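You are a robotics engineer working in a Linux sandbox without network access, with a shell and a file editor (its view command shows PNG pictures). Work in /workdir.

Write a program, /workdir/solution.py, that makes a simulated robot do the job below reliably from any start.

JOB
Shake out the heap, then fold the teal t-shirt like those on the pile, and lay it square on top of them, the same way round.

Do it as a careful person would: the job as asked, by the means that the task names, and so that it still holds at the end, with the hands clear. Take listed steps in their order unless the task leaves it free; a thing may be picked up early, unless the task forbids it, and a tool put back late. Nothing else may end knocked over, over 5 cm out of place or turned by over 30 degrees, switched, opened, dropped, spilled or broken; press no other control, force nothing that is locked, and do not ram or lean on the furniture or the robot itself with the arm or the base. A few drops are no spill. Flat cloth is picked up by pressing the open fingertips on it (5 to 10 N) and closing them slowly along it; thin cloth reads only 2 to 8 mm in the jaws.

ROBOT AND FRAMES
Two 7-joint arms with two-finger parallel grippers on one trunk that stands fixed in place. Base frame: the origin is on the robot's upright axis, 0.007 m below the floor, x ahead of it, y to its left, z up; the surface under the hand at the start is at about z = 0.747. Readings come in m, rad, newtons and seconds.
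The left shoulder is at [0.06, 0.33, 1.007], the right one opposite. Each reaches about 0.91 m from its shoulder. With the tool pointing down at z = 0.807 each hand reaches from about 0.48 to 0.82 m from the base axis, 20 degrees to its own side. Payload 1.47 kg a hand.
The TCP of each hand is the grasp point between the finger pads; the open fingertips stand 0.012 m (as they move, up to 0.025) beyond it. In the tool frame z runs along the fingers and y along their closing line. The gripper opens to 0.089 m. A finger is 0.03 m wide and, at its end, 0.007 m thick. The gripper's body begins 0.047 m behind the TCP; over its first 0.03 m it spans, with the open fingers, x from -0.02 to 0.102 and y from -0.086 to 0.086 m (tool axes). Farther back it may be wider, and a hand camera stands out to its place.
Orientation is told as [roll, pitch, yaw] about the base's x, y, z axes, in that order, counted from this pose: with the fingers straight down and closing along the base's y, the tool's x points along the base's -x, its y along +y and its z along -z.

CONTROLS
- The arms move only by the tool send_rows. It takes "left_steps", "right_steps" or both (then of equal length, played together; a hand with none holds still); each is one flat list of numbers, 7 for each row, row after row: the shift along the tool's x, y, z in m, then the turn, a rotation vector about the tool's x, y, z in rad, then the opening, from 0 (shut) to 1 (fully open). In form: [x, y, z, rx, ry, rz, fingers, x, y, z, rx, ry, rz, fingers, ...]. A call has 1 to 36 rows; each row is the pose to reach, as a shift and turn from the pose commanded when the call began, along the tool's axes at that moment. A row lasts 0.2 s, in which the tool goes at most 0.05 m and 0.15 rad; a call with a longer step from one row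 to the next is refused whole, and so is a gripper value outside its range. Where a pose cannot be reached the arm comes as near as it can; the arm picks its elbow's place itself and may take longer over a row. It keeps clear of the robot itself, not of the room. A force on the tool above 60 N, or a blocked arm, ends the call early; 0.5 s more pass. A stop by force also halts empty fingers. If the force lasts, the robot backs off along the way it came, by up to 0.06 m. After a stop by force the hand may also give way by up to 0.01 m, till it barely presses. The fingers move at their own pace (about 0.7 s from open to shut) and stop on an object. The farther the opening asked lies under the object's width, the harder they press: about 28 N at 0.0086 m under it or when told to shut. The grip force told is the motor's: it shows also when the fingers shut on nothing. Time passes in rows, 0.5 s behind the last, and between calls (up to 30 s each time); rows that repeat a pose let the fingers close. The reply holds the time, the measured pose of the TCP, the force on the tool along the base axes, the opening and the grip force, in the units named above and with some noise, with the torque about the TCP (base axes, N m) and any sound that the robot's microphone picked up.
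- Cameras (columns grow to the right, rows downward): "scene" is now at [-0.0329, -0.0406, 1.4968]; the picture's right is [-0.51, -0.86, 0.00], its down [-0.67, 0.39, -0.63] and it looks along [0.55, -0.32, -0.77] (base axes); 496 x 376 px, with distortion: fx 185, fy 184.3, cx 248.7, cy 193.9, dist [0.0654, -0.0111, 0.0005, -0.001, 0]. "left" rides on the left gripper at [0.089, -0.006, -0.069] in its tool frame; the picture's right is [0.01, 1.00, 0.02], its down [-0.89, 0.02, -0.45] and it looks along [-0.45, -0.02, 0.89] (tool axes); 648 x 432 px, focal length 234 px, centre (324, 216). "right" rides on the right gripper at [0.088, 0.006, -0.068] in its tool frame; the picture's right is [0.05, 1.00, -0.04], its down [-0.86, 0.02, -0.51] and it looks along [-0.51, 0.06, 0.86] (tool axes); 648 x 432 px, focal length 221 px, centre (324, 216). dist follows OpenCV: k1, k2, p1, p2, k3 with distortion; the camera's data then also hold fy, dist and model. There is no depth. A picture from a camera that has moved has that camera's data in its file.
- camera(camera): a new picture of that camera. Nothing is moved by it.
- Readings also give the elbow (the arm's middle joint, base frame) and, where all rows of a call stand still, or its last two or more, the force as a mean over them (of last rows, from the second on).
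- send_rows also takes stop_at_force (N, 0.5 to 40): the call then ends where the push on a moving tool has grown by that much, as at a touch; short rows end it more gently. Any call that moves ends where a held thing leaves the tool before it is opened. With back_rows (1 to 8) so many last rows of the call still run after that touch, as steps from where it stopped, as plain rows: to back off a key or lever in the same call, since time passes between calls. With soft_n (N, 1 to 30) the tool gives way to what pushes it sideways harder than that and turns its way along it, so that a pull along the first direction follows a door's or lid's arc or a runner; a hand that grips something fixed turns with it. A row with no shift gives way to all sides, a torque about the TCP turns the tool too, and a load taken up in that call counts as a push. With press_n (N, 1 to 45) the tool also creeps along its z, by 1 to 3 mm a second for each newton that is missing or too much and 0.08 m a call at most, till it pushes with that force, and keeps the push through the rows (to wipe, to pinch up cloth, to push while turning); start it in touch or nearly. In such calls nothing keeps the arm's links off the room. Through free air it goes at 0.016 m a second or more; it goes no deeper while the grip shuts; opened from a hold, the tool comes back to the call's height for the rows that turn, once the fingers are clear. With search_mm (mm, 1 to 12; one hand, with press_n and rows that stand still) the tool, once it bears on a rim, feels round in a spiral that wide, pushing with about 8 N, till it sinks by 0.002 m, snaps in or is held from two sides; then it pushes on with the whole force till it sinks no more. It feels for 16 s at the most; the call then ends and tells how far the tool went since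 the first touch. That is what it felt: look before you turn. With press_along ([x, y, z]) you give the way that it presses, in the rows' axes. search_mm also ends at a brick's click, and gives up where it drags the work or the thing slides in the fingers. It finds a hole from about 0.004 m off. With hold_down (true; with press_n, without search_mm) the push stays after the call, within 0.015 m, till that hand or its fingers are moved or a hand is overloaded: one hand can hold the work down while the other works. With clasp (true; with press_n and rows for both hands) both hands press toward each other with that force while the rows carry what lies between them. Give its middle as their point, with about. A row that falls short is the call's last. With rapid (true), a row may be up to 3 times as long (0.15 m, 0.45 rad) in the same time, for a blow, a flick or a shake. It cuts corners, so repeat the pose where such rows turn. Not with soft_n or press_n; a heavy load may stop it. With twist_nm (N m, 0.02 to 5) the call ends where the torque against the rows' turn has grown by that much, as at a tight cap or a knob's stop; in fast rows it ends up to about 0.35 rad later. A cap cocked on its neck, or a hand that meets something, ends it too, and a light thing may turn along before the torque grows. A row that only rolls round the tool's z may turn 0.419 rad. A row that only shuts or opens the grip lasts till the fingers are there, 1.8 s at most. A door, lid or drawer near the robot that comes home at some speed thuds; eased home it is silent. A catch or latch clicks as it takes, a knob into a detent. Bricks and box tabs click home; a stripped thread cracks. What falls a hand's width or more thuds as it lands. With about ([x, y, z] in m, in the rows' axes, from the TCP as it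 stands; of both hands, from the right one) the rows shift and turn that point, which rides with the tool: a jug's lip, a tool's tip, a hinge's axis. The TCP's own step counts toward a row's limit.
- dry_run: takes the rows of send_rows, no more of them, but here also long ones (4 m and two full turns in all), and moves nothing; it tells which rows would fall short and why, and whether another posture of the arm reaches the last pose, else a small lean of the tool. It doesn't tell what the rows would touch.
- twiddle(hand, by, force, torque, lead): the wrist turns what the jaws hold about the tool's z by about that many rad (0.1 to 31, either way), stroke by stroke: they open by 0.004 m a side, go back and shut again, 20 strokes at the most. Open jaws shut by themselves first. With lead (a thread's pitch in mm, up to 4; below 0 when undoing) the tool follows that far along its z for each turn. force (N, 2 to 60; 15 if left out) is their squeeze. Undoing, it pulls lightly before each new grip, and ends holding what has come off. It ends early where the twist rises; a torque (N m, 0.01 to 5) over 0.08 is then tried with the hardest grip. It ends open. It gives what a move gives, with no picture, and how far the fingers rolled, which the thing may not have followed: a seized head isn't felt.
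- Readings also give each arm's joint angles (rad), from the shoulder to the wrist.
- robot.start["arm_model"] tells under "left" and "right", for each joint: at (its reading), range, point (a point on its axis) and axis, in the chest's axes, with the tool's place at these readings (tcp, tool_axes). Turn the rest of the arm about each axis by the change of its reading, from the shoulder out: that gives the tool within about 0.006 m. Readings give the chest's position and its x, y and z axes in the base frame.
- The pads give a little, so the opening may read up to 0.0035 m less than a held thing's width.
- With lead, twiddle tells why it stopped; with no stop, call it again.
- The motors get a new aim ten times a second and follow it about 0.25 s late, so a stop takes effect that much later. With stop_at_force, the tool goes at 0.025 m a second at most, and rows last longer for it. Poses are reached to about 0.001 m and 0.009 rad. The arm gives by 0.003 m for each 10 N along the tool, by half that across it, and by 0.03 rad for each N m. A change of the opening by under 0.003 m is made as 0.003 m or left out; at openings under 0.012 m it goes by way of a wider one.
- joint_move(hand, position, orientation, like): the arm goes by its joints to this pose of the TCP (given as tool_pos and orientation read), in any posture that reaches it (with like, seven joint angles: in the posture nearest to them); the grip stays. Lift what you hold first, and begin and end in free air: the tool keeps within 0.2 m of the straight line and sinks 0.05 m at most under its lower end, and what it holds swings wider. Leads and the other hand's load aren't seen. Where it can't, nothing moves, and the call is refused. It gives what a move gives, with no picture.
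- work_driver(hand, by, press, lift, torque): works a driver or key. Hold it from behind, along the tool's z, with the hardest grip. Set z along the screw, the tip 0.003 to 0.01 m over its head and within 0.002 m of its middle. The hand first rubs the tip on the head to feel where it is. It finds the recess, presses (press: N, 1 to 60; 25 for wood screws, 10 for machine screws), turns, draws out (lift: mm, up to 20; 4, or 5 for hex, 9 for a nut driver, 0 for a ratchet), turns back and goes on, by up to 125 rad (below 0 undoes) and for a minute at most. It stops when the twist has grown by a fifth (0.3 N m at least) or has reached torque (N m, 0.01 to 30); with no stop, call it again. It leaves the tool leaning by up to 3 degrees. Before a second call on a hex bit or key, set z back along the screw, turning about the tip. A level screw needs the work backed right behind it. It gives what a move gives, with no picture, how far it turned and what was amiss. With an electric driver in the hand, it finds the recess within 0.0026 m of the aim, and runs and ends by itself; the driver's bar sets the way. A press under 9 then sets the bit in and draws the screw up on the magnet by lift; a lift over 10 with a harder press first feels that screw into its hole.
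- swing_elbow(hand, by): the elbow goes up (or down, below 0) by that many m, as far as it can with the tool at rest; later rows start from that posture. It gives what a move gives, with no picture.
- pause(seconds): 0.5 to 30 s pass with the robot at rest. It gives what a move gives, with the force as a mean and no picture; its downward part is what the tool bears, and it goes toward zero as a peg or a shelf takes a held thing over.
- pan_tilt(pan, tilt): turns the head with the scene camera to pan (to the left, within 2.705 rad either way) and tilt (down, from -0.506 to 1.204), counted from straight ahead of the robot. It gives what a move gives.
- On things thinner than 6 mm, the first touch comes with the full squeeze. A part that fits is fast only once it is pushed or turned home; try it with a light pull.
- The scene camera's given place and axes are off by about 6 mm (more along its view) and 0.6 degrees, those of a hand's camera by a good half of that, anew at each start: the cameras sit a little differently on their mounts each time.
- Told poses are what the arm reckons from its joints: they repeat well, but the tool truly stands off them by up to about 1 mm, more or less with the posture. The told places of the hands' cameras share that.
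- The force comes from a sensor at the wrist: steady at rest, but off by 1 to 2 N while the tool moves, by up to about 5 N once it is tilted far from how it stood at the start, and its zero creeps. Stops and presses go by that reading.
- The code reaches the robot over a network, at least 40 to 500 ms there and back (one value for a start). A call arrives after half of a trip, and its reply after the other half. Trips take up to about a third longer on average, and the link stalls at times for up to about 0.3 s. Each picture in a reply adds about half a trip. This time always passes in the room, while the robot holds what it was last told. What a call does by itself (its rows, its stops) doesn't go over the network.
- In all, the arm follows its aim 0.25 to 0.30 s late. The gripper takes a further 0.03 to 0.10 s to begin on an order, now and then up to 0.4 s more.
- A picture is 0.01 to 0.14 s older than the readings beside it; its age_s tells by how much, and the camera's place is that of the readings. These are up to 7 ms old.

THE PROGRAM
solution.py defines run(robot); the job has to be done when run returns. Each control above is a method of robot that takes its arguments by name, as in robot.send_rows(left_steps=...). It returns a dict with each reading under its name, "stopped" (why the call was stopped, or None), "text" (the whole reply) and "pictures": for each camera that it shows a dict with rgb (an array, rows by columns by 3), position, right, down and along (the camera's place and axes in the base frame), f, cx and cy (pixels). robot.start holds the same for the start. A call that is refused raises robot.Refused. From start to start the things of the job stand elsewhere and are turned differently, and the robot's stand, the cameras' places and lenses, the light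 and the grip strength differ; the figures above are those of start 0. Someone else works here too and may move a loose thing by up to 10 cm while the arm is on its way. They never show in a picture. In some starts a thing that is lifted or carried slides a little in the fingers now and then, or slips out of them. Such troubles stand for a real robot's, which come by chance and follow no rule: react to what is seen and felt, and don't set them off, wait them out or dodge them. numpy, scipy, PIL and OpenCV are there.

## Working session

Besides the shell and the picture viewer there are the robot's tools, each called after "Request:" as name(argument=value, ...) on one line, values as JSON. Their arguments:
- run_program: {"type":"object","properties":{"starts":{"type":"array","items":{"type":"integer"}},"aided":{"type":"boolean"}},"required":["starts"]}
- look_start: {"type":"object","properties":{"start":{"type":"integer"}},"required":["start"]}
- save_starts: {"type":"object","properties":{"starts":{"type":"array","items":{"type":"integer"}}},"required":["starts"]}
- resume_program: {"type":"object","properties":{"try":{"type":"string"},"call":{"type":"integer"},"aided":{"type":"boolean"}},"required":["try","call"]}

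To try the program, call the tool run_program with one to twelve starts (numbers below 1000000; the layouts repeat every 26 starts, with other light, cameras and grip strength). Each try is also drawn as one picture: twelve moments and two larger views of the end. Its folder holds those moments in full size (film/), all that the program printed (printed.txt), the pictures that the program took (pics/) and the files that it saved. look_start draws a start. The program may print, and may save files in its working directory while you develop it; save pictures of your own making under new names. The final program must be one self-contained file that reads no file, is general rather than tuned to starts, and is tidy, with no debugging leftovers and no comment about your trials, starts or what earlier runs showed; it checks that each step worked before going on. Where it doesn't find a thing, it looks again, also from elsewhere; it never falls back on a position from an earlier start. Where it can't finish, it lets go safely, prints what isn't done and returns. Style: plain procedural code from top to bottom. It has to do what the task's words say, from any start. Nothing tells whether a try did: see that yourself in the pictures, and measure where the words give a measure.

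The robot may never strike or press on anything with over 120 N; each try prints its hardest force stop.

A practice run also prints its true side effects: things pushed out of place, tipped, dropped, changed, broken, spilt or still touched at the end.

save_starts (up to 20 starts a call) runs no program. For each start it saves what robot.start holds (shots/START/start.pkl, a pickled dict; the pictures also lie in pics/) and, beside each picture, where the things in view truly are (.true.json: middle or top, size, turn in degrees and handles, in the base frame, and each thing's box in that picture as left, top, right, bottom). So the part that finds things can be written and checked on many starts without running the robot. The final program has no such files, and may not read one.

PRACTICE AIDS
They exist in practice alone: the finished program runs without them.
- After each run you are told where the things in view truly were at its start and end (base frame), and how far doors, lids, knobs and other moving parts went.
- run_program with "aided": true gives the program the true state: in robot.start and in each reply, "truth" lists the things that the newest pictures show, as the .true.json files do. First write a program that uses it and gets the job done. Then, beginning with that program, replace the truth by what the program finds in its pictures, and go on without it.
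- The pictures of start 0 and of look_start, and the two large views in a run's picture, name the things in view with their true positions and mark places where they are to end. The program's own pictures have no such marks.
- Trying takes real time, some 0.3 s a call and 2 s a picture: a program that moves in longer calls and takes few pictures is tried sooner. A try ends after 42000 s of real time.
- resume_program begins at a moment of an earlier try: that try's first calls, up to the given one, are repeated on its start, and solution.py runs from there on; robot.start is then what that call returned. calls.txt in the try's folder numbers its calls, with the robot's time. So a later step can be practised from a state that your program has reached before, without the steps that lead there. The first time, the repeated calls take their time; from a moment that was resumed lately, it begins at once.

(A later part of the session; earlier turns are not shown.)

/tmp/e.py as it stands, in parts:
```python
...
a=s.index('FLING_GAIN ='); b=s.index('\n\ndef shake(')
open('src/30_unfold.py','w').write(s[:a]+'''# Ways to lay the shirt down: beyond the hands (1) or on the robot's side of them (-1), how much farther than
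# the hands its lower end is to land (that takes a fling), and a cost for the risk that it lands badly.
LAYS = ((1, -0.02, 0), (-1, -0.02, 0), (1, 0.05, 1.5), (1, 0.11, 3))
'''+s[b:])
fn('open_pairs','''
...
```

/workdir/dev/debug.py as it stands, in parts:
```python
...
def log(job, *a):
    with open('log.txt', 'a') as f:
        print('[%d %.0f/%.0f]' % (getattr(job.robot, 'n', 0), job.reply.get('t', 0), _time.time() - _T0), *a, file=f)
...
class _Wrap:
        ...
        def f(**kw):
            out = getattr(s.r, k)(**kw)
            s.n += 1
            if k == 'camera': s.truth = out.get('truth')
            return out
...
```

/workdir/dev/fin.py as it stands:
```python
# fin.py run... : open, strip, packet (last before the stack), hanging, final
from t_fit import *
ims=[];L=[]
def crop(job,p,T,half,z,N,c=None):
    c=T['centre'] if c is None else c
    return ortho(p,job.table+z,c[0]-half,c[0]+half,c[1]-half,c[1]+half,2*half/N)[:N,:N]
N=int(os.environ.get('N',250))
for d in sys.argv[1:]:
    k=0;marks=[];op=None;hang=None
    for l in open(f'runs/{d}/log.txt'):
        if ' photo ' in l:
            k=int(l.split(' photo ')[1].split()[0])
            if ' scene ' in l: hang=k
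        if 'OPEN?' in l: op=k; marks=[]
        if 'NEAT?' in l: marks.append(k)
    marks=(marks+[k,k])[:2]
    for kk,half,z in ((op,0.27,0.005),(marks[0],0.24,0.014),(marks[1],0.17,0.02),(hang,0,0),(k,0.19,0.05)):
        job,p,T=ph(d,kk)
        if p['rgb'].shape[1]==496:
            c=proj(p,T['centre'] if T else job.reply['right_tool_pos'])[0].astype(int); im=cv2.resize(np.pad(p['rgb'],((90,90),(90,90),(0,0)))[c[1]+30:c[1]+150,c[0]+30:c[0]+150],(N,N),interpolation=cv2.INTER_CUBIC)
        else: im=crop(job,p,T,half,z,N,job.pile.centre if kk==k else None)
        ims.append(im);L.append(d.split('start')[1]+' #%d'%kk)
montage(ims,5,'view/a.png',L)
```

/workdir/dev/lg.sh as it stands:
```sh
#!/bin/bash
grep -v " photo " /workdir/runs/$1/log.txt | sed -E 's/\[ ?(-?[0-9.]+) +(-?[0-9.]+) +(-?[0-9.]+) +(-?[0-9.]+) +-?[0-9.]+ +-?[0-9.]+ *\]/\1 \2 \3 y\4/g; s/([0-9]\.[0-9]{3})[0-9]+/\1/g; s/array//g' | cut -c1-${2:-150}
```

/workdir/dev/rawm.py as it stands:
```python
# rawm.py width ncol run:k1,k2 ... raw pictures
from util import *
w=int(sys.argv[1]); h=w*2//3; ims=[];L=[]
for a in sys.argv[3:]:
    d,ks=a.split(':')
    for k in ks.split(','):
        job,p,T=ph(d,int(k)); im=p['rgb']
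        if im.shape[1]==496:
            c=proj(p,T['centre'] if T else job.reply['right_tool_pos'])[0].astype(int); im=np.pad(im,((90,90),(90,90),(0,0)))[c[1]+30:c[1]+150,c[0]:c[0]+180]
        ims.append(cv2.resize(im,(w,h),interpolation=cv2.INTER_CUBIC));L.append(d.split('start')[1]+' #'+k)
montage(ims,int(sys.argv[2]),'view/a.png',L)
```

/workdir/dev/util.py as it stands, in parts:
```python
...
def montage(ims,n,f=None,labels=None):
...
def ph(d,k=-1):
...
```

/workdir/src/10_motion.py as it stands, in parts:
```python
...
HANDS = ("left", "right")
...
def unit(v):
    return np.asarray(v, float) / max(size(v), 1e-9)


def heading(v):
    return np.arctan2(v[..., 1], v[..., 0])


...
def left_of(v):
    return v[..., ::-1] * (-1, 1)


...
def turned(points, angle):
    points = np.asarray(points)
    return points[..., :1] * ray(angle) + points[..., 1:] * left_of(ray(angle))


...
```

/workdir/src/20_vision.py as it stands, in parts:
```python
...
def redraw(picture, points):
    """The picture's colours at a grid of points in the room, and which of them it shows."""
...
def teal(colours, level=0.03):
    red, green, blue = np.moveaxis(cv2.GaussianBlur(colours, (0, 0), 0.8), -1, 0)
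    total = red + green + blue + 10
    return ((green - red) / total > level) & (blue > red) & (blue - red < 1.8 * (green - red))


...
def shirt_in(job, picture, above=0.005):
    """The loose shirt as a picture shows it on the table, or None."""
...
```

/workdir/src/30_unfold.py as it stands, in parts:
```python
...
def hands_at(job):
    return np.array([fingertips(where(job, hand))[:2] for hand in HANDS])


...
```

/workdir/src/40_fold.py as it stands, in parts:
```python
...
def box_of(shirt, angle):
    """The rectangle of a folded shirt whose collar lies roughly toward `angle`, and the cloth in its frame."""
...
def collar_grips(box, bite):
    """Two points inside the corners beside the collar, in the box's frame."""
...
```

Request:
run_program(starts=[130,131,133,134,135,136,137,138,139,140,141,142], aided=true)

```text
start 130: the program ran to its end; ended at 539 s after 167 calls; force stops 0; side effects: none; picture: runs/030_start130/film.png
truly, at the start (base frame, m): teal t-shirt middle [0.484, -0.367, 0.778], its own corners (two of the hem, then the upper outer ends) [[0.507, -0.301, 0.759], [0.437, -0.35, 0.761], [0.484, -0.356, 0.748], [0.517, -0.287, 0.748]], the middle of its top edge [0.487, -0.34, 0.758], 18% lying open; folded teal t-shirt middle [0.411, 0.052, 0.777]; folded teal t-shirt middle [0.418, 0.058, 0.757]
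truly, at the end (base frame, m): teal t-shirt middle [0.494, -0.437, 0.761], its own corners (two of the hem, then the upper outer ends) [[0.541, -0.229, 0.749], [0.501, -0.291, 0.749], [0.556, -0.53, 0.765], [0.416, -0.359, 0.753]], the middle of its top edge [0.459, -0.593, 0.782], 40% lying open; folded teal t-shirt middle [0.411, 0.052, 0.777]; folded teal t-shirt middle [0.418, 0.058, 0.757]
Not done: the t-shirt is not folded: it would not come to lie neatly

start 131: the program ran to its end; ended at 581 s after 195 calls; force stops 0; side effects: none; picture: runs/030_start131/film.png
truly, at the start (base frame, m): teal t-shirt middle [0.458, -0.329, 0.783], its own corners (two of the hem, then the upper outer ends) [[0.451, -0.254, 0.749], [0.445, -0.296, 0.749], [0.455, -0.374, 0.749], [0.514, -0.23, 0.749]], the middle of its top edge [0.512, -0.347, 0.749], 20% lying open; folded teal t-shirt middle [0.511, 0.082, 0.778]; folded teal t-shirt middle [0.509, 0.09, 0.758]; white basket middle [0.793, 0.06, 0.778], turned -106.0 degrees; yellow towel middle [0.634, -0.761, 0.774], its own corners [[0.601, -0.643, 0.786], [0.612, -0.709, 0.753], [0.576, -0.832, 0.776], [0.746, -0.753, 0.786]], 22% lying open
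truly, at the end (base frame, m): teal t-shirt middle [0.39, -0.486, 0.768], its own corners (two of the hem, then the upper outer ends) [[0.419, -0.268, 0.771], [0.404, -0.309, 0.749], [0.377, -0.504, 0.749], [0.417, -0.532, 0.776]], the middle of its top edge [0.398, -0.577, 0.771], 26% lying open; folded teal t-shirt middle [0.511, 0.083, 0.775]; folded teal t-shirt middle [0.509, 0.09, 0.757]

start 133: the program ran to its end; ended at 463 s after 126 calls; force stops 0; side effects: none; picture: runs/030_start133/film.png
truly, at the start (base frame, m): teal t-shirt middle [0.587, -0.277, 0.763], its own corners (two of the hem, then the upper outer ends) [[0.635, -0.3, 0.734], [0.605, -0.3, 0.744], [0.662, -0.2, 0.734], [0.564, -0.356, 0.734]], the middle of its top edge [0.558, -0.182, 0.742], 19% lying open; folded teal t-shirt middle [0.562, -0.043, 0.763]; folded teal t-shirt middle [0.564, -0.035, 0.743]
truly, at the end (base frame, m): teal t-shirt middle [0.545, -0.344, 0.741], its own corners (two of the hem, then the upper outer ends) [[0.659, -0.138, 0.735], [0.795, -0.421, 0.739], [0.546, -0.578, 0.745], [0.39, -0.21, 0.748]], the middle of its top edge [0.485, -0.323, 0.753], 68% lying open
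Not done: the t-shirt is not folded: it would not come to lie neatly

start 134: the program ran to its end; ended at 489 s after 189 calls; force stops 0; side effects: none; picture: runs/030_start134/film.png
truly, at the start (base frame, m): teal t-shirt middle [0.652, -0.338, 0.765], its own corners (two of the hem, then the upper outer ends) [[0.636, -0.271, 0.735], [0.642, -0.326, 0.734], [0.562, -0.396, 0.734], [0.714, -0.272, 0.734]], the middle of its top edge [0.655, -0.433, 0.735], 20% lying open; folded teal t-shirt middle [0.506, -0.102, 0.763]; folded teal t-shirt middle [0.514, -0.102, 0.743]
truly, at the end (base frame, m): teal t-shirt middle [0.556, -0.415, 0.745], its own corners (two of the hem, then the upper outer ends) [[0.488, -0.454, 0.755], [0.496, -0.379, 0.75], [0.412, -0.293, 0.74], [0.603, -0.511, 0.734]], the middle of its top edge [0.473, -0.49, 0.745], 36% lying open
Not done: the t-shirt is not folded: it would not come to lie neatly

start 135: the program ran to its end; ended at 545 s after 186 calls; force stops 0; side effects: none; picture: runs/030_start135/film.png
truly, at the start (base frame, m): teal t-shirt middle [0.57, -0.367, 0.771], its own corners (two of the hem, then the upper outer ends) [[0.598, -0.459, 0.746], [0.633, -0.392, 0.746], [0.67, -0.307, 0.746], [0.526, -0.439, 0.746]], the middle of its top edge [0.581, -0.284, 0.747], 20% lying open; folded teal t-shirt middle [0.432, 0.012, 0.775]; folded teal t-shirt middle [0.436, 0.02, 0.755]; white basket middle [0.788, 0.002, 0.775], turned -98.0 degrees
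truly, at the end (base frame, m): teal t-shirt middle [0.551, -0.372, 0.755], its own corners (two of the hem, then the upper outer ends) [[0.423, -0.199, 0.755], [0.522, -0.377, 0.746], [0.582, -0.59, 0.763], [0.571, -0.154, 0.746]], the middle of its top edge [0.473, -0.384, 0.753], 45% lying open; folded teal t-shirt middle [0.442, 0.011, 0.774]; folded teal t-shirt middle [0.437, 0.02, 0.755]
Not done: the t-shirt is not folded: it would not come to lie neatly

start 136: the program ran to its end; ended at 537 s after 185 calls; force stops 0; side effects: none; picture: runs/030_start136/film.png
truly, at the start (base frame, m): teal t-shirt middle [0.467, -0.402, 0.775], its own corners (two of the hem, then the upper outer ends) [[0.447, -0.47, 0.748], [0.498, -0.446, 0.749], [0.586, -0.387, 0.749], [0.399, -0.471, 0.748]], the middle of its top edge [0.494, -0.358, 0.748], 22% lying open; folded teal t-shirt middle [0.496, -0.008, 0.777]; folded teal t-shirt middle [0.501, -0.001, 0.757]
truly, at the end (base frame, m): teal t-shirt middle [0.59, -0.488, 0.766], its own corners (two of the hem, then the upper outer ends) [[0.615, -0.384, 0.762], [0.652, -0.557, 0.768], [0.65, -0.512, 0.765], [0.508, -0.375, 0.752]], the middle of its top edge [0.66, -0.537, 0.793], 22% lying open; folded teal t-shirt middle [0.496, -0.008, 0.777]
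Not done: the t-shirt is not folded: it would not come to lie neatly

start 137: the program ran to its end; ended at 502 s after 165 calls; force stops 0; side effects: none; picture: runs/030_start137/film.png
truly, at the start (base frame, m): teal t-shirt middle [0.478, -0.383, 0.782], its own corners (two of the hem, then the upper outer ends) [[0.477, -0.428, 0.75], [0.487, -0.395, 0.75], [0.573, -0.35, 0.749], [0.435, -0.462, 0.749]], the middle of its top edge [0.482, -0.342, 0.75], 18% lying open; folded teal t-shirt middle [0.432, -0.035, 0.778]; folded teal t-shirt middle [0.44, -0.033, 0.758]
truly, at the end (base frame, m): teal t-shirt middle [0.46, -0.528, 0.767], its own corners (two of the hem, then the upper outer ends) [[0.455, -0.447, 0.75], [0.532, -0.362, 0.753], [0.418, -0.501, 0.801], [0.488, -0.528, 0.771]], the middle of its top edge [0.368, -0.65, 0.756], 38% lying open

start 138: the program ran to its end; ended at 458 s after 140 calls; force stops 0; side effects: none; picture: runs/030_start138/film.png
truly, at the start (base frame, m): teal t-shirt middle [0.513, -0.286, 0.763], its own corners (two of the hem, then the upper outer ends) [[0.467, -0.309, 0.733], [0.514, -0.278, 0.746], [0.437, -0.356, 0.732], [0.595, -0.217, 0.732]], the middle of its top edge [0.531, -0.381, 0.733], 21% lying open; folded teal t-shirt middle [0.449, -0.048, 0.761]; folded teal t-shirt middle [0.454, -0.041, 0.741]
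truly, at the end (base frame, m): teal t-shirt middle [0.438, -0.047, 0.785], its own corners (two of the hem, then the upper outer ends) [[0.509, -0.042, 0.789], [0.516, -0.056, 0.786], [0.441, -0.071, 0.784], [0.389, -0.014, 0.792]], the middle of its top edge [0.545, -0.019, 0.773], 25% lying open

start 139: the program ran to its end; ended at 507 s after 161 calls; force stops 0; side effects: none; picture: runs/030_start139/film.png
truly, at the start (base frame, m): teal t-shirt middle [0.408, -0.383, 0.769], its own corners (two of the hem, then the upper outer ends) [[0.447, -0.421, 0.738], [0.404, -0.385, 0.756], [0.506, -0.34, 0.738], [0.359, -0.435, 0.738]], the middle of its top edge [0.425, -0.281, 0.739], 19% lying open; folded teal t-shirt middle [0.426, -0.05, 0.767]; folded teal t-shirt middle [0.426, -0.042, 0.747]
truly, at the end (base frame, m): teal t-shirt middle [0.354, -0.625, 0.757], its own corners (two of the hem, then the upper outer ends) [[0.406, -0.53, 0.757], [0.378, -0.673, 0.759], [0.372, -0.674, 0.751], [0.408, -0.464, 0.748]], the middle of its top edge [0.41, -0.711, 0.764], 29% lying open
Not done: the t-shirt is not folded: it would not come to lie neatly

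start 140: the program ran to its end; ended at 454 s after 154 calls; force stops 0; side effects: none; picture: runs/030_start140/film.png
truly, at the start (base frame, m): teal t-shirt middle [0.506, -0.367, 0.777], its own corners (two of the hem, then the upper outer ends) [[0.508, -0.317, 0.746], [0.503, -0.36, 0.759], [0.414, -0.419, 0.746], [0.603, -0.326, 0.746]], the middle of its top edge [0.496, -0.477, 0.751], 22% lying open; folded teal t-shirt middle [0.424, 0.019, 0.774]; folded teal t-shirt middle [0.427, 0.027, 0.754]; white basket middle [0.742, 0.027, 0.775], turned -98.0 degrees
truly, at the end (base frame, m): teal t-shirt middle [0.388, 0.028, 0.802], its own corners (two of the hem, then the upper outer ends) [[0.488, 0.056, 0.789], [0.304, 0.076, 0.761], [0.423, 0.028, 0.796], [0.361, 0.014, 0.808]], the middle of its top edge [0.501, 0.08, 0.787], 27% lying open; folded teal t-shirt middle [0.425, 0.019, 0.773]; folded teal t-shirt middle [0.427, 0.027, 0.754]

start 141: the program ran to its end; ended at 429 s after 147 calls; force stops 0; side effects: none; picture: runs/030_start141/film.png
truly, at the start (base frame, m): teal t-shirt middle [0.484, -0.421, 0.776], its own corners (two of the hem, then the upper outer ends) [[0.463, -0.385, 0.741], [0.48, -0.385, 0.758], [0.462, -0.471, 0.74], [0.552, -0.372, 0.74]], the middle of its top edge [0.518, -0.467, 0.741], 18% lying open; folded teal t-shirt middle [0.429, -0.067, 0.769]; folded teal t-shirt middle [0.433, -0.059, 0.749]
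truly, at the end (base frame, m): teal t-shirt middle [0.428, -0.518, 0.755], its own corners (two of the hem, then the upper outer ends) [[0.34, -0.335, 0.747], [0.484, -0.324, 0.743], [0.513, -0.626, 0.74], [0.477, -0.448, 0.778]], the middle of its top edge [0.471, -0.691, 0.778], 39% lying open
Not done: the t-shirt is not folded: it would not come to lie neatly

start 142: the program ran to its end; ended at 39 s after 17 calls; force stops 0; side effects: none; picture: runs/030_start142/film.png
truly, at the start (base frame, m): teal t-shirt middle [0.556, -0.262, 0.769], its own corners (two of the hem, then the upper outer ends) [[0.583, -0.281, 0.735], [0.569, -0.251, 0.735], [0.491, -0.194, 0.734], [0.523, -0.358, 0.734]], the middle of its top edge [0.474, -0.268, 0.735], 20% lying open; folded teal t-shirt middle [0.478, 0.154, 0.763]; folded teal t-shirt middle [0.47, 0.158, 0.743]
truly, at the end (base frame, m): teal t-shirt middle [0.556, -0.262, 0.769], its own corners (two of the hem, then the upper outer ends) [[0.583, -0.281, 0.735], [0.569, -0.251, 0.735], [0.491, -0.194, 0.734], [0.523, -0.358, 0.734]], the middle of its top edge [0.474, -0.268, 0.735], 20% lying open; folded teal t-shirt middle [0.478, 0.154, 0.763]; folded teal t-shirt middle [0.47, 0.158, 0.743]
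Not done: it found no way there; nothing moved
```

```bash
cd /workdir; python3 dev/story.py 030; tail -8 runs/030_start142/log.txt | cut -c1-260; grep -h ALIGN runs/030*/log.txt | cut -c1-60
```

```text
30 s8 e9 ends10 lay+ sleeves12 lay- hem14 lay- open16(1.0,1.5,0.4,0.5) sleeves16 lay+ hem18 lay- open20(0.4,0.8,0.1,0.1) t t t t aim3r aim1 NEAT29(0.1,0.4,0.6,0.6) HALVE32(0.03>0.047) aim5 !!148 aim0 NEAT34(0.0,0.5,0.5,0.2) tog37(32)
31 s8 e9 f10 e11 f12 e13 ends14 lay+ sleeves16 lay- hem18 lay+ open21(0.3,0.1,0.3,0.3) t t t t aim0 NEAT30(0.1,0.5,0.6,0.5) HALVE33(0.00>0.002) aim341 aim65 aim0 NEAT36(0.1,0.7,0.4,0.6) tog39(10) PILE ON40(2,28,29,12) RESULTF TAKEBACKT
33 s8 e9 f10 e11 f12 ends13 lay- sleeves15 lay+ s17 e18 ends19 lay+ sleeves21 lay+
34 s8 e9 ends10 lay- sleeves12 lay- hem14 lay+ open17(2.4,2.4,0.4,2.1) sleeves17 lay- hem19 lay+ open22(0.6,0.5,0.2,0.5) t miss miss t t aim8 NEAT34(0.1,5.7,2.4,2.3) notup HALVE40(0.06>0.058) PILE aim560 aim407 NEAT43(1.6,4.8,0.8,2.1) UNREACH UNREACH UNREACH
35 s8 ends9 lay- sleeves11 lay- hem13 lay+ open16(0.4,0.2,0.4,1.1) sleeves16 lay- hem18 lay+ open21(0.5,0.2,0.4,1.0) t t t t aim28 aim3 aim2 aim2 NEAT33(1.0,1.5,0.7,1.5) HALVE36(0.03>0.028) aim259 aim7 aim0 NEAT39(6.5,1.0,1.1,1.8) tog42(160)
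36 s8 e9 f10 e11 ends12 lay- sleeves14 lay- hem16 lay+ open19(0.6,0.3,0.2,0.5) t t t t aim34 aim0 NEAT30(0.6,0.5,0.3,0.8) HALVE33(0.03>0.034) aim375 aim144 aim5 aim0 NEAT37(0.3,0.4,0.5,0.6) tog40(430)
37 s8 ends9 lay- hem11 lay- open13(1.0,1.8,0.3,0.8) sleeves13 lay+ hem15 lay- open17(0.9,0.7,0.3,0.6) t t t t aim8r aim7 aim1 NEAT28(0.6,1.2,0.5,0.9) HALVE31(0.00>0.003) aim18 aim0 NEAT33(0.1,1.7,0.3,0.6) tog36(0) PILE ON37(10,24,24,-13) RESULTT TAKEBACKT
38 s8 e9 ends10 lay+ sleeves12 lay+ hem14 lay- open16(0.4,0.3,0.2,0.4) t t t t aim1 aim0 NEAT25(0.1,0.0,0.6,0.5) HALVE28(0.03>0.048) aim0 NEAT29(0.2,0.2,0.4,0.6) tog32(0) PILE ON33(15,7,40,2) RESULTF
39 s8 ends9 lay- hem11 lay- open13(1.1,2.2,0.3,0.5) sleeves13 lay+ hem16 lay- open18(0.7,0.6,0.3,0.1) t t t t aim7r aim2 !!125 aim1 NEAT30(0.3,1.3,0.7,0.8) HALVE33(0.00>-0.003) aim53 aim0 NEAT35(0.3,2.1,0.8,1.6) tog38(37)
40 s8 e9 ends10 lay- sleeves12 lay- hem14 lay+ open16(0.5,0.6,0.2,0.3) t t t t aim5 aim1 NEAT25(0.1,0.3,0.5,0.5) HALVE28(0.03>0.040) aim381 aim44 aim0 NEAT31(0.2,0.3,0.2,0.6) tog34(13) PILE ON35(12,32,28,4) RESULTF
41 s8 e9 ends10 lay- hem12 lay- open14(0.9,1.3,0.5,0.8) sleeves14 lay+ hem16 lay- open18(0.4,0.3,0.4,0.7) t t t t aim9r aim7 aim2 NEAT28(0.7,0.5,0.4,1.2) HALVE31(0.03>0.021) !!139
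42 
[9 17/18] photo 2 right {'own_corners': [[0.583, -0.281, 0.735], [0.569, -0.251, 0.735], [0.491, -0.194, 0.734], [0.523, -0.358, 0.734]], 'neck': [0.474, -0.268, 0.735], 'lies_open': 0.2, 'top_z': 0.87}
[10 21/22]  mv r [ 0.593 -0.602  0.806  0.002 -0.002  0.007] F[-0.1, -0.1, 0.3] g39.6:0  
[11 24/25]  mv r [ 0.594 -0.604  0.757  0.002  0.002 -0.004] F[-0.3, 0.0, 0.4] g39.6:0 {'stop_at_force': 4} !! stopped in row 3 (right hand): the force on the tool changed by as much as was asked; the commanded pose now lies on the row's line, as far along as 
[12 26/27]  mv r [ 0.595 -0.604  0.757  0.002  0.002 -0.002] F[-1.8, 0.6, 5.0] g39.6:1 {'press_n': 5} 
[13 32/33]  mv r [ 0.421  0.155  1.03  -0.012  0.382  0.058] F[2.3, -21.2, -6.3] g87.6:0  
[14 33/35]  mv l [ 0.401  0.253  1.121 -0.231  0.003 -0.019] F[-1.3, 26.7, 8.8] g86.4:0  
[15 38/39]  mv r [ 0.413 -0.475  1.204 -0.436  0.001 -0.07 ] F[0.2, 0.3, -0.2] g88.8:0  
[16 39/41]  mv r [ 0.42  -0.5    1.149 -0.444 -0.001  0.005] F[0.0, 0.1, 0.2] g88.8:0 {'joint': 1} 
[22 48/45] ALIGN [-0.001 -0.004 -0.003] [0.474 0.047 0.469 0
[21 48/48] ALIGN [0.004 0.004 0.   ] [ 0.508 -0.049  0.514 -
[21 46/42] ALIGN [ 0.    -0.004  0.005] [ 0.445 -0.001  0.44
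[23 56/58] ALIGN [ 0.006  0.003 -0.006] [ 0.399 -0.04   0.40
```

```bash
cd /workdir && N=235 python3 dev/fin.py 030_start130 030_start131 030_start136 030_start137 030_start138 030_start140
```

```text
(no output)
```

View /workdir/view/a.png

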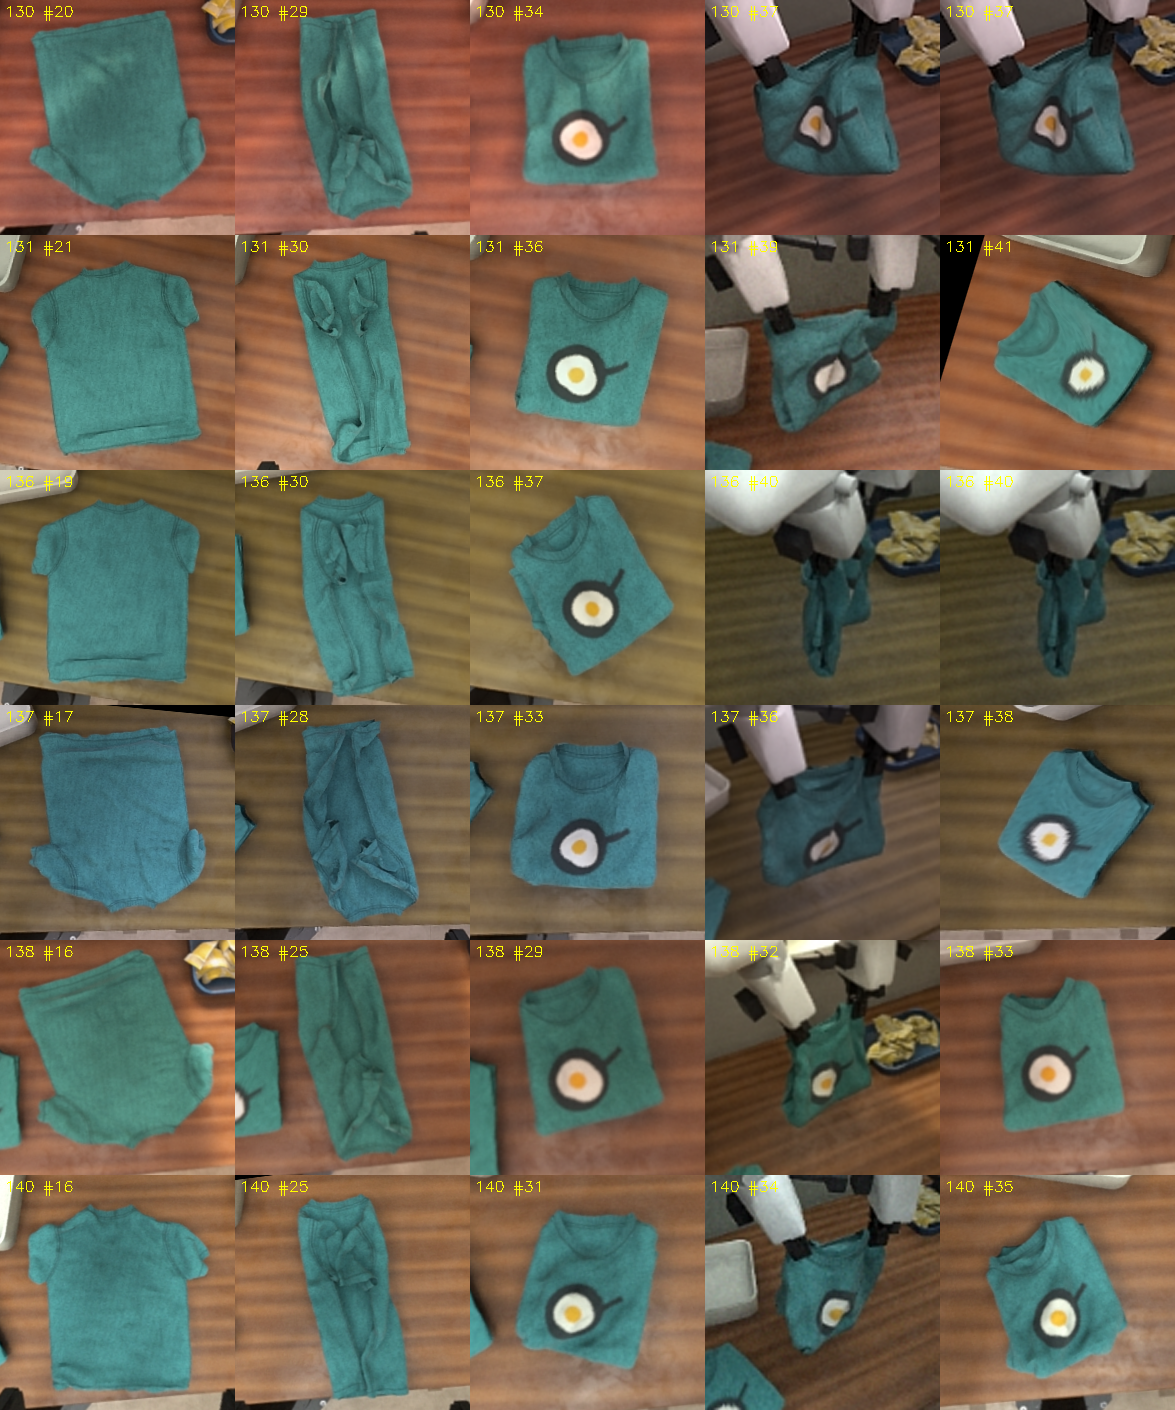

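```bash
cd /workdir && cat > dev/t_land.py <<'E'
from t_fit import *
for d in sorted(sum((glob.glob('runs/%s*'%a) for a in sys.argv[1:]),[])):
    d=d[5:]; k=0; ev=[]; tog=''; gaps=[]; after=None
    for l in open(f'runs/{d}/log.txt'):
        if ' photo ' in l: k=int(l.split(' photo ')[1].split()[0])
        if ' mv ' in l: g='/'.join(re.findall(r' g([\d.]+):',l))
        if 'UP? left' in l: gaps.append(g)
        if 'NEAT?' in l: ev.append(k)
        if 'HALVE' in l: after=k+1
        if 'TOGETHER' in l: tog=l.split()[3][:6]
    if len(ev)<2: continue
    out=[]
    for kk in (ev[-2],after,ev[-1]):
        job,p,T=ph(d,kk)
        b=box_of(shirt_in(job,p,0.014),heading(np.array(T['neck'])-T['centre']))
        loc=lambda q: turned(np.array(q)[...,:2]-b.centre,-b.angle)
        g=collar_grips(b,0); mm=lambda v:np.rint(1000*np.array(v)).astype(int)
        if kk==ev[-2]:
            w=[np.ptp(b.cloth[np.abs(b.cloth[:,0]-s)<0.005,1]) for s in (-b.length/2+0.025,-0.1,0,0.08,b.length/2-0.05)]
            out.append('L%d w%s'%(1000*b.length,mm(w)))
        else: out.append('hem%s neck%d L%d W%d'%(mm(loc(T['own_corners'][:2])[:,0]-g[:,0].mean()),1000*(loc(T['neck'])[0]-g[:,0].mean()),1000*b.length,1000*b.width))
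    print(d[-3:],' | '.join(out),gaps[-1],tog)
E
python3 dev/t_land.py 029 030; python3 dev/rawm.py 330 4 030_start130:35,36 030_start131:37,38 030_start136:38,39 030_start137:34,35 030_start138:30,31 030_start140:32,33
```

```text
104 L407 w[156 176 192 186 174] | hem[-10  -7] neck-65 L216 W193 | hem[-9 -8] neck-66 L216 W194 3.4/4.6 
105 L418 w[158 181 189 182 154] | hem[-19  -5] neck-9 L212 W199 | hem[-17  -2] neck-11 L218 W196 4.4/5.9 
106 L400 w[126 159 143 133 125] | hem[-3 23] neck-45 L219 W177 | hem[ 4 21] neck-43 L221 W174 5.6/4.8 
108 L407 w[146 198 201 172 157] | hem[ 28 -15] neck-36 L231 W203 | hem[ 33 -30] neck-47 L249 W213 3.5/2.7 
109 L412 w[150 176 190 174 152] | hem[  7 -22] neck-10 L207 W189 | hem[  6 -19] neck-9 L209 W186 6.4/4.9 
111 L403 w[179 209 182 187 188] | hem[ -5 -13] neck-49 L209 W211 | hem[ -7 -11] neck-41 L217 W218 4.3/4.7 
113 L412 w[162 197 188 180 151] | hem[  0 -12] neck-34 L214 W199 | hem[  0 -14] neck-34 L213 W200 3.2/2.2 
114 L408 w[162 184 170 159 150] | hem[ -9 -24] neck7 L221 W184 | hem[ -8 -28] neck7 L225 W184 5.3/3.6 
115 L411 w[162 169 153 157 161] | hem[  0 -32] neck1 L213 W177 | hem[ -4 -29] neck0 L219 W173 5.5/5.3 
130 L412 w[155 173 177 178 174] | hem[-34 -34] neck4 L215 W187 | hem[-31 -32] neck4 L213 W183 3.7/4.4 0.0031
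131 L415 w[159 166 178 178 191] | hem[ -27 -103] neck1 L216 W186 | hem[-27 -97] neck5 L219 W190 4.4/4.4 0.0010
134 L425 w[147 185 275 285 337] | hem[-43 -51] neck-27 L266 W263 | hem[-45 -49] neck-31 L272 W266 4.0/4.4 
135 L393 w[157 155 187 205 199] | hem[-121  -30] neck8 L243 W263 | hem[-163   -1] neck-54 L304 W245 2.0/3.3 0.0160
136 L408 w[169 181 181 173 173] | hem[-26 -26] neck-24 L210 W183 | hem[-35 -26] neck3 L224 W186 4.3/6.5 0.043
137 L405 w[157 168 196 194 186] | hem[ -6 -22] neck10 L217 W210 | hem[ -3 -18] neck13 L216 W210 2.8/5.2 1.9999
138 L421 w[153 173 175 167 164] | hem[-30 -34] neck-2 L221 W180 | hem[-30 -34] neck-2 L221 W180 4.4/6.0 0.0
139 L421 w[161 195 205 196 180] | hem[ -5 -27] neck-31 L225 W216 | hem[ -4 -27] neck-25 L225 W220 4.8/8.0 0.0037
140 L420 w[156 165 160 173 161] | hem[-14 -32] neck1 L220 W187 | hem[-11 -33] neck3 L221 W182 3.6/4.3 0.0012
```

View /workdir/view/a.png

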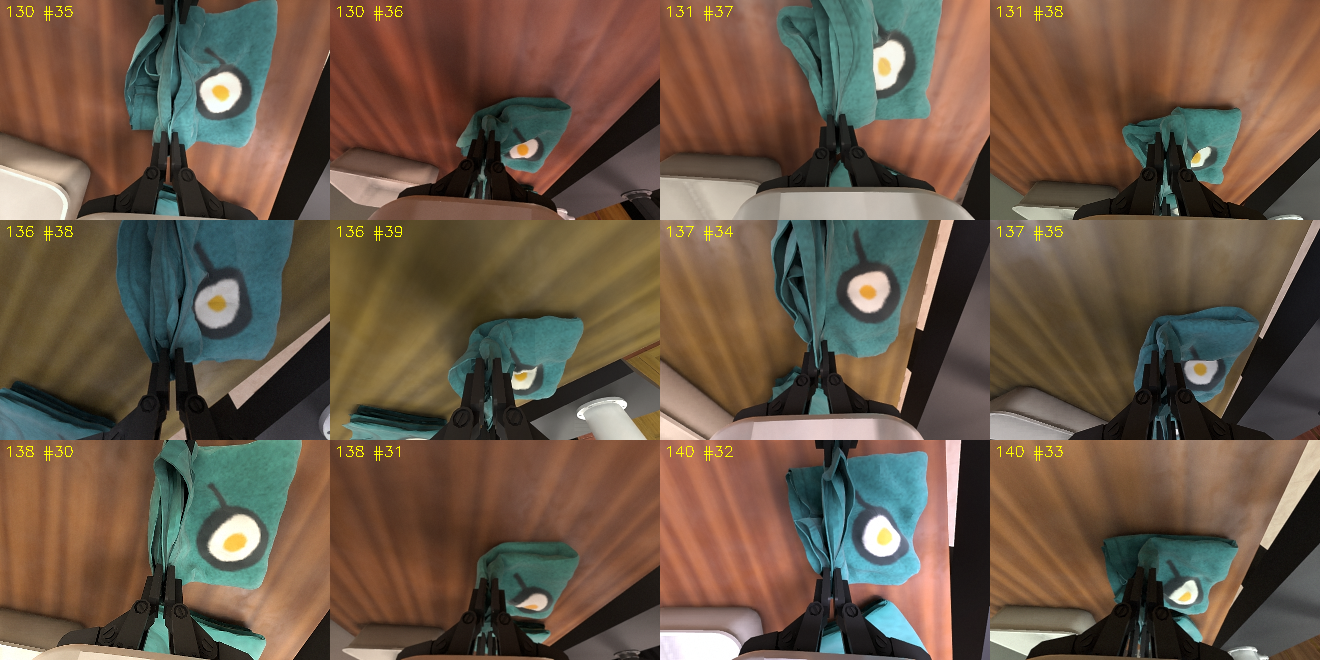

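```bash
cd /workdir && cat > dev/t_up.py <<'E'
from t_fit import *
ims=[];L=[]
for d in sorted(sum((glob.glob('runs/%s*'%a) for a in sys.argv[1:]),[])):
    d=d[5:]; k=0; ev=[]
    for l in open(f'runs/{d}/log.txt'):
        if ' photo ' in l: k=int(l.split(' photo ')[1].split()[0])
        if 'UP?' in l: ev.append((k,l.split()[3]))
    out=[]
    for k,hand in ev:
        job,p,T=ph(d,k)
        H=hands_at(job); me=H[HANDS.index(hand)]; lat=unit(me-H.mean(0)); o=left_of(lat)
        if o@(me-T['centre'][:2])<0: o=-o
        xs=np.arange(0,0.1,0.002); grid=me+xs[:,None,None]*o+np.linspace(-0.02,0.015,12)[:,None]*lat
        c,s=redraw(p,np.insert(grid,2,job.table+0.004,axis=-1))
        t=(teal(c)&s).mean(1)>0.4
        out.append('%s%2d'%(hand[0],1000*xs[t].max() if t.any() else 0))
    print(d[-3:],' '.join(out))
E
python3 dev/t_up.py 029 030; python3 - <<'E'
import sys; sys.path.insert(0,'/workdir/dev')
from util import *
fs=sorted(glob.glob('/workdir/runs/030*/m*_packet.jpg'))
ims=[np.ascontiguousarray(cv2.imread(f)[...,::-1][::-1,::-1].transpose(1,0,2)[::-1][195:420,135:365]) for f in fs]
montage(ims,4,'/workdir/view/a.png',[f.split('start')[1][:3] for f in fs])
E
```

```text
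104 l18 r22 l24 r16
105 l32 r 0 l26 r 2
106 l30 r 0 l24 r 0
107 
108 l20 r 8 l82 r26
109 l22 r 0 l24 r22
110 
111 l26 r12 l12 r 4
112 
113 l32 r 2 l46 r28
114 l18 r12 l26 r10
115 l32 r18 l76 r16
130 l28 r 0 l66 r22
131 l54 r18 l24 r 0
133 
134 l 0 l56 r10
135 l42 r14 l64 r30
136 l28 r 8 l54 r20
137 l20 r 4 l44 r16
138 l12 r16 l30 r14
139 l38 r 0 l74 r 4
140 l18 r 4 l40 r68
141 l48 r 6
142 
```

View /workdir/view/a.png

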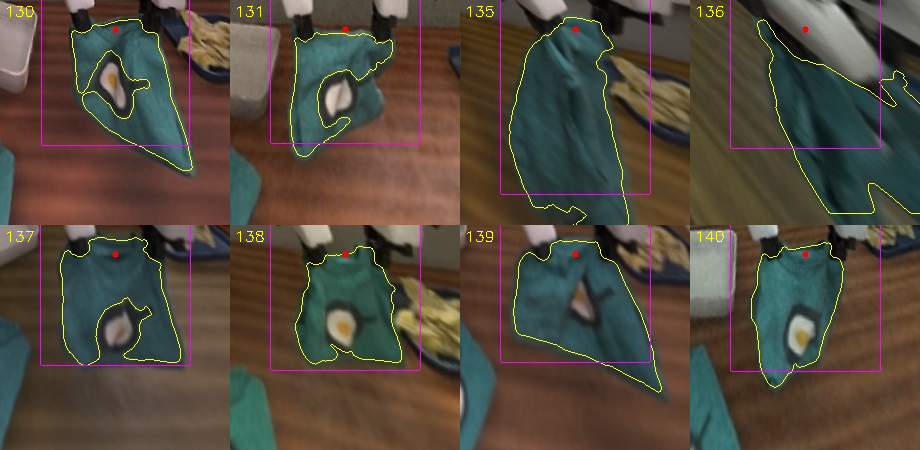

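```bash
cd /workdir && cat dev/sides.py; python3 dev/sides.py 030_start137 030_start139 030_start141 030_start135 030_start134; for s in 137 139 141 135 134; do grep -h -E 'SIDE|PULL' runs/030_start$s/log.txt | awk '{if($3=="SIDE") printf "S%d,%.0f ",$4,$6*1000; else printf "(%.0f>%.0f) ",$4*1000,$5*1000}'; echo; done
```

```text
# sides.py run... : the looks during the side folds, in the shirt's frame
from t_fit import *
ims=[];L=[];R=float(os.environ.get('R',0.0019))
for d in sys.argv[1:]:
    k=0;ks=[]
    for l in open(f'runs/{d}/log.txt'):
        if ' photo ' in l: k=int(l.split(' photo ')[1].split()[0])
        if 'OPEN?' in l: ks=[k]
        if ' SIDE ' in l and k not in ks: ks.append(k)
    job,p,T=ph(d,ks[0]); sh=shirt_in(job,p)
    fit=fit_open(sh,heading(np.array(T['neck'][:2])-np.array(T['own_corners'])[:2,:2].mean(0)))
    n=int(os.environ.get('NC',5))
    for k in (ks[:n-1]+ks[-1:]*n)[:n]:
        job,p,T=ph(d,k)
        g=np.dstack(np.meshgrid(np.arange(0.24,-0.24,-R),np.arange(0.25,-0.25,-R),indexing='ij'))
        im=redraw(p,np.insert(placed(fit,g),2,job.table+0.01,axis=-1))[0]; c=im.shape[0]//2
        im=np.clip((im/np.median(im[c-30:c+30,c-20:c+20,1]))**1.5*130,0,255).astype('u1').copy()
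        px=lambda q:np.rint(((0.24,0.25)-np.array(q))[...,::-1]/R).astype('i4')
        for y in (-.088,.088): cv2.polylines(im,[px([(.24,y),(-.24,y)])],False,(255,255,0),1)
        ims.append(im);L.append(d.split('start')[1]+' #%d'%k)
montage(ims,n,'view/a.png',L)
S1,75 (0>1) S1,-2 S1,82 (8>16) S1,9 S-1,79 (3>5) S-1,-6 S-1,82 (0>0) S-1,-5 
S1,71 (1>3) S1,-7 S1,109 (6>13) S1,-0 S-1,76 (8>17) S-1,-14 S-1,108 (9>18) S-1,-2 
S1,73 (35>70) S1,81 (0>0) S1,-4 S-1,88 (11>22) S-1,-8 S-1,75 (10>19) S-1,7 
S1,75 (18>35) S1,-18 S1,58 (0>0) S1,17 S-1,85 (18>37) S-1,-29 S-1,55 (1>3) S-1,-7 
S1,75 (1>2) S1,1 S1,125 S1,125 S-1,72 (3>6) S-1,3 S-1,101 (8>16) S-1,-4 
```

View /workdir/view/a.png

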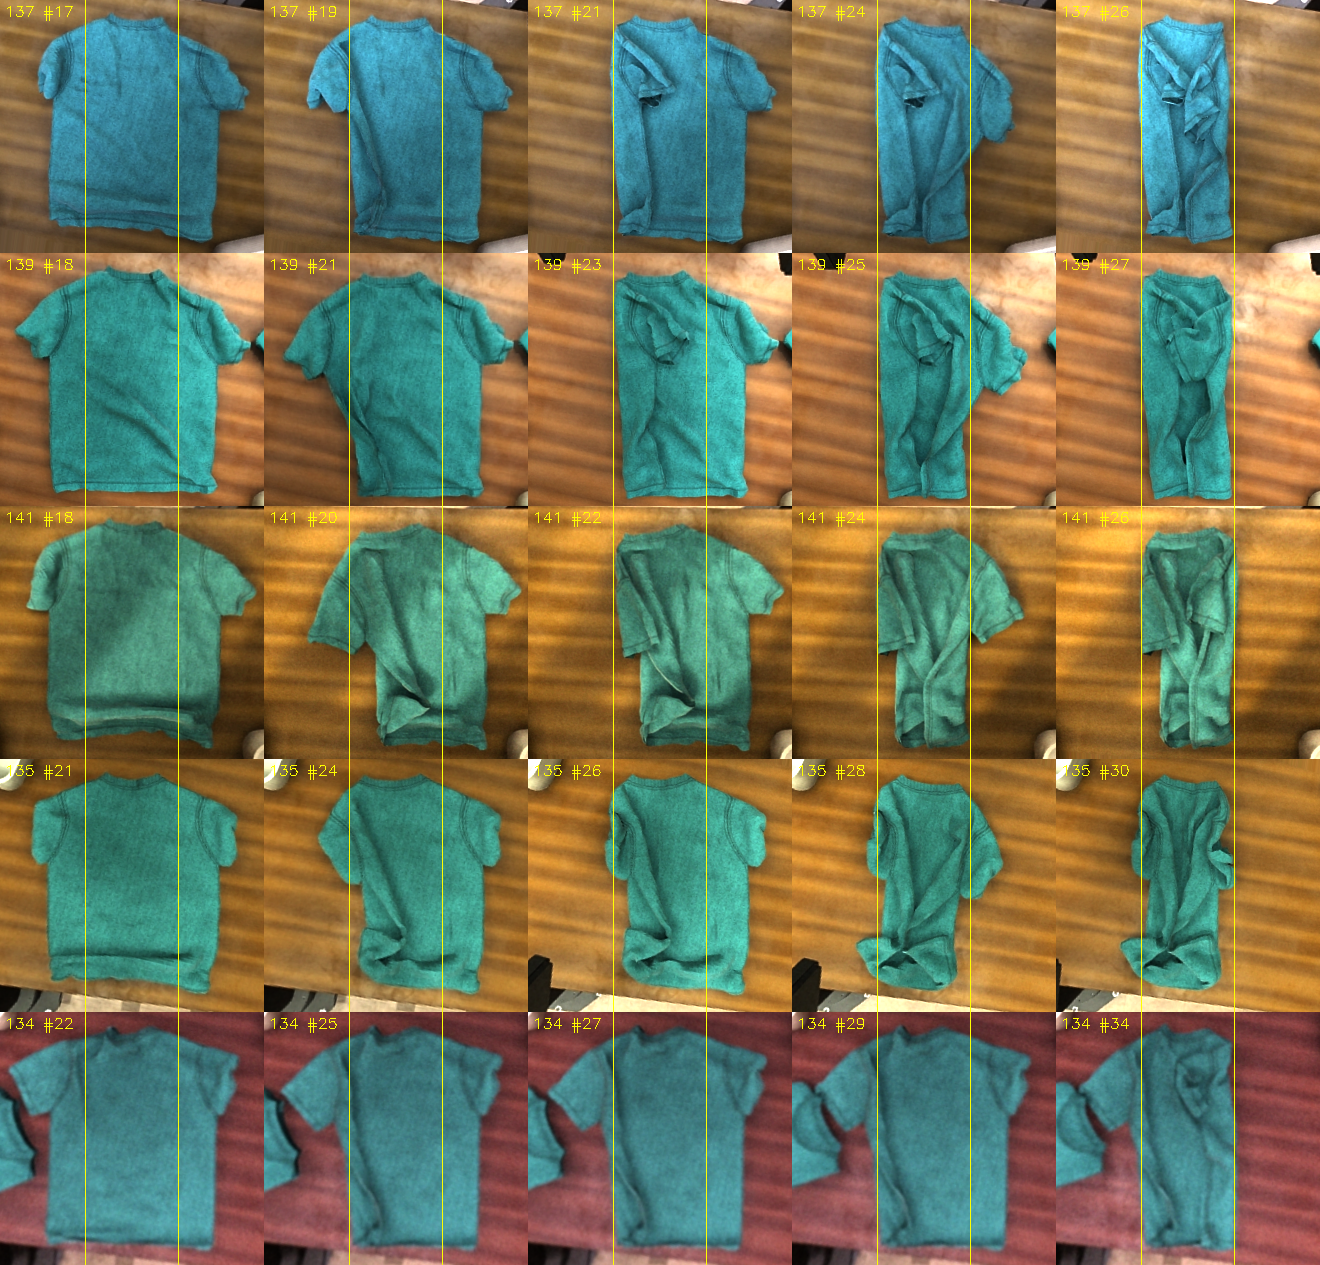

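```bash
cd /workdir && python3 dev/seq.py 0.85 6 0.25 030_start137:26,27,28 030_start139:27,29,30 030_start130:28,29,33,34 030_start136:29,30 030_start140:24,25,29,31 030_start139:34,35 029_start109:29,30,31 029_start113:27,28; for s in 137 139 130 136 140; do grep -h AIM runs/030_start$s/log.txt | sed -E 's/([0-9]\.[0-9]{2})[0-9]+/\1/g; s/ +/ /g' | head -3; done; for a in 130:148 139:125 141:139; do grep -h -E "^\[${a#*:} " runs/030_start${a%:*}/log.txt | cut -c1-520; done
```

```text
[112 333/3093] AIM 8.15 1.15 [ 0.51 -0.44] -2.93 0.43 0.17 [-0.04 0.07 0. 0. 0. ] [137.10 114.79 109.17]
[117 347/3164] AIM 6.63 1.06 [ 0.49 -0.41] -2.99 0.41 0.19 [-0.03 0.06 0.06 0.03 0.06] [0.77 0.21 0.03]
[123 368/3253] AIM 1.11 1.05 [ 0.46 -0.36] -2.94 0.40 0.20 [-0.00 0.01 -0.00 0.14 0.06] [0.59 0.45 0.34]
[114 364/3157] AIM 6.89 0.53 [ 0.5 -0.40] -3.07 0.43 0.17 [0.00 0.09 0. 0. 0. ] [113.70 105.88 101.38]
[121 384/3233] AIM 1.93 0.36 [ 0.50 -0.36 ] -3.10 0.41 0.20 [-0.03 0.04 0.19 0.06 0.06] [0.41 0.09 0.01]
[128 408/3340] AIM 0.70 0.37 [ 0.47 -0.32] -2.98 0.42 0.20 [-0.00 0.00 0.07 0.14 0.06] [0.29 0.20 0.12]
[127 424/4057] AIM 2.92 0.31 [ 0.52 -0.39] -2.92 0.42 0.16 [-0.03 0.09 0. 0. 0. ] [114.66 105.57 101.91 ]
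[132 439/4144] AIM 0.69 0.31 [ 0.49 -0.34] -2.94 0.41 0.18 [-0.01 0.04 0.00 0.13 0.05] [0.59 0.32 0.15]
[145 475/4517] AIM 5.24 0.00 [ 0.59 -0.31] 0.11 0.21 0.18 [-0.10 0.08 -0.02 0.03 -0.05] [0.36 0.13 0.18]
[129 374/3603] AIM 34.31 0.24 [ 0.5 -0.35] -0.01 0.41 0.18 [-0.02 0.05 0.26 -0.04 -0.05] [0.33 0.06 0.00]
[137 398/3719] AIM 0.41 0.27 [ 0.47 -0.31 ] 0.18 0.40 0.18 [ 0.00 0.00 0.07 -0.15 -0.05] [0.29 0.21 0.14]
[150 429/4061] AIM 375.44 145.80 [ 0.35 -0.34] -2.94 0.21 0.18 [ 0.08 0.08 -0.58 0.03 0.05] [0.17 0.12 0.00]
[107 316/2870] AIM 4.87 0.57 [ 0.49 -0.33] 0.08 0.43 0.17 [-0.02 -0.00 0.13 -0.08 -0.05] [0.32 0.19 0.10]
[113 339/2955] AIM 0.61 0.62 [ 0.46 -0.34] 0.20 0.42 0.16 [ 0.00 0.00 0.00 -0.12 -0.05 ] [0.31 0.30 0.28]
[125 370/3265] AIM 381.28 40.79 [ 0.38 -0.36] -2.92 0.22 0.18 [0.02 0.15 1.47 0.06 0.03 ] [0.52 0. 0.52]
[148 487/4642]  mv l [ 0.459 -0.188  0.875 -1.004  0.175 -0.275] F[0.7, 0.0, -0.1] g49.2:0 r [ 0.525 -0.293  0.884 -1.004 -0.059  0.101] F[-0.3, -0.1, 0.1] g49.7:0  !! stopped in row 4 (left hand): the held thing left the tool; the commanded pose is now the measured one ['stopped in row 4 (left hand): the held thing left the tool; the commanded pose is now the measured one']
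[125 400/3330]  mv l [ 0.517 -0.243  0.893 -2.121 -0.148 -0.234] F[0.2, 0.1, 0.6] g49.6:0  !! None ['left hand out of reach, approached as far as the arm can: row 2 (row 2: the arm is stretched; short by 0.005 m and 0.0 rad)']
[139 402/3521]  mv l [ 0.579 -0.308  0.861 -1.329  0.218 -0.526] F[-0.5, -0.1, 0.6] g0.0:14 r [ 0.612 -0.441  0.859 -1.338 -0.032  0.105] F[0.0, -0.5, -0.2] g3.3:16  !! stopped in row 9 (left hand): the held thing left the tool; the commanded pose is now the measured one ['stopped in row 9 (left hand): the held thing left the tool; the commanded pose is now the measured one']
```

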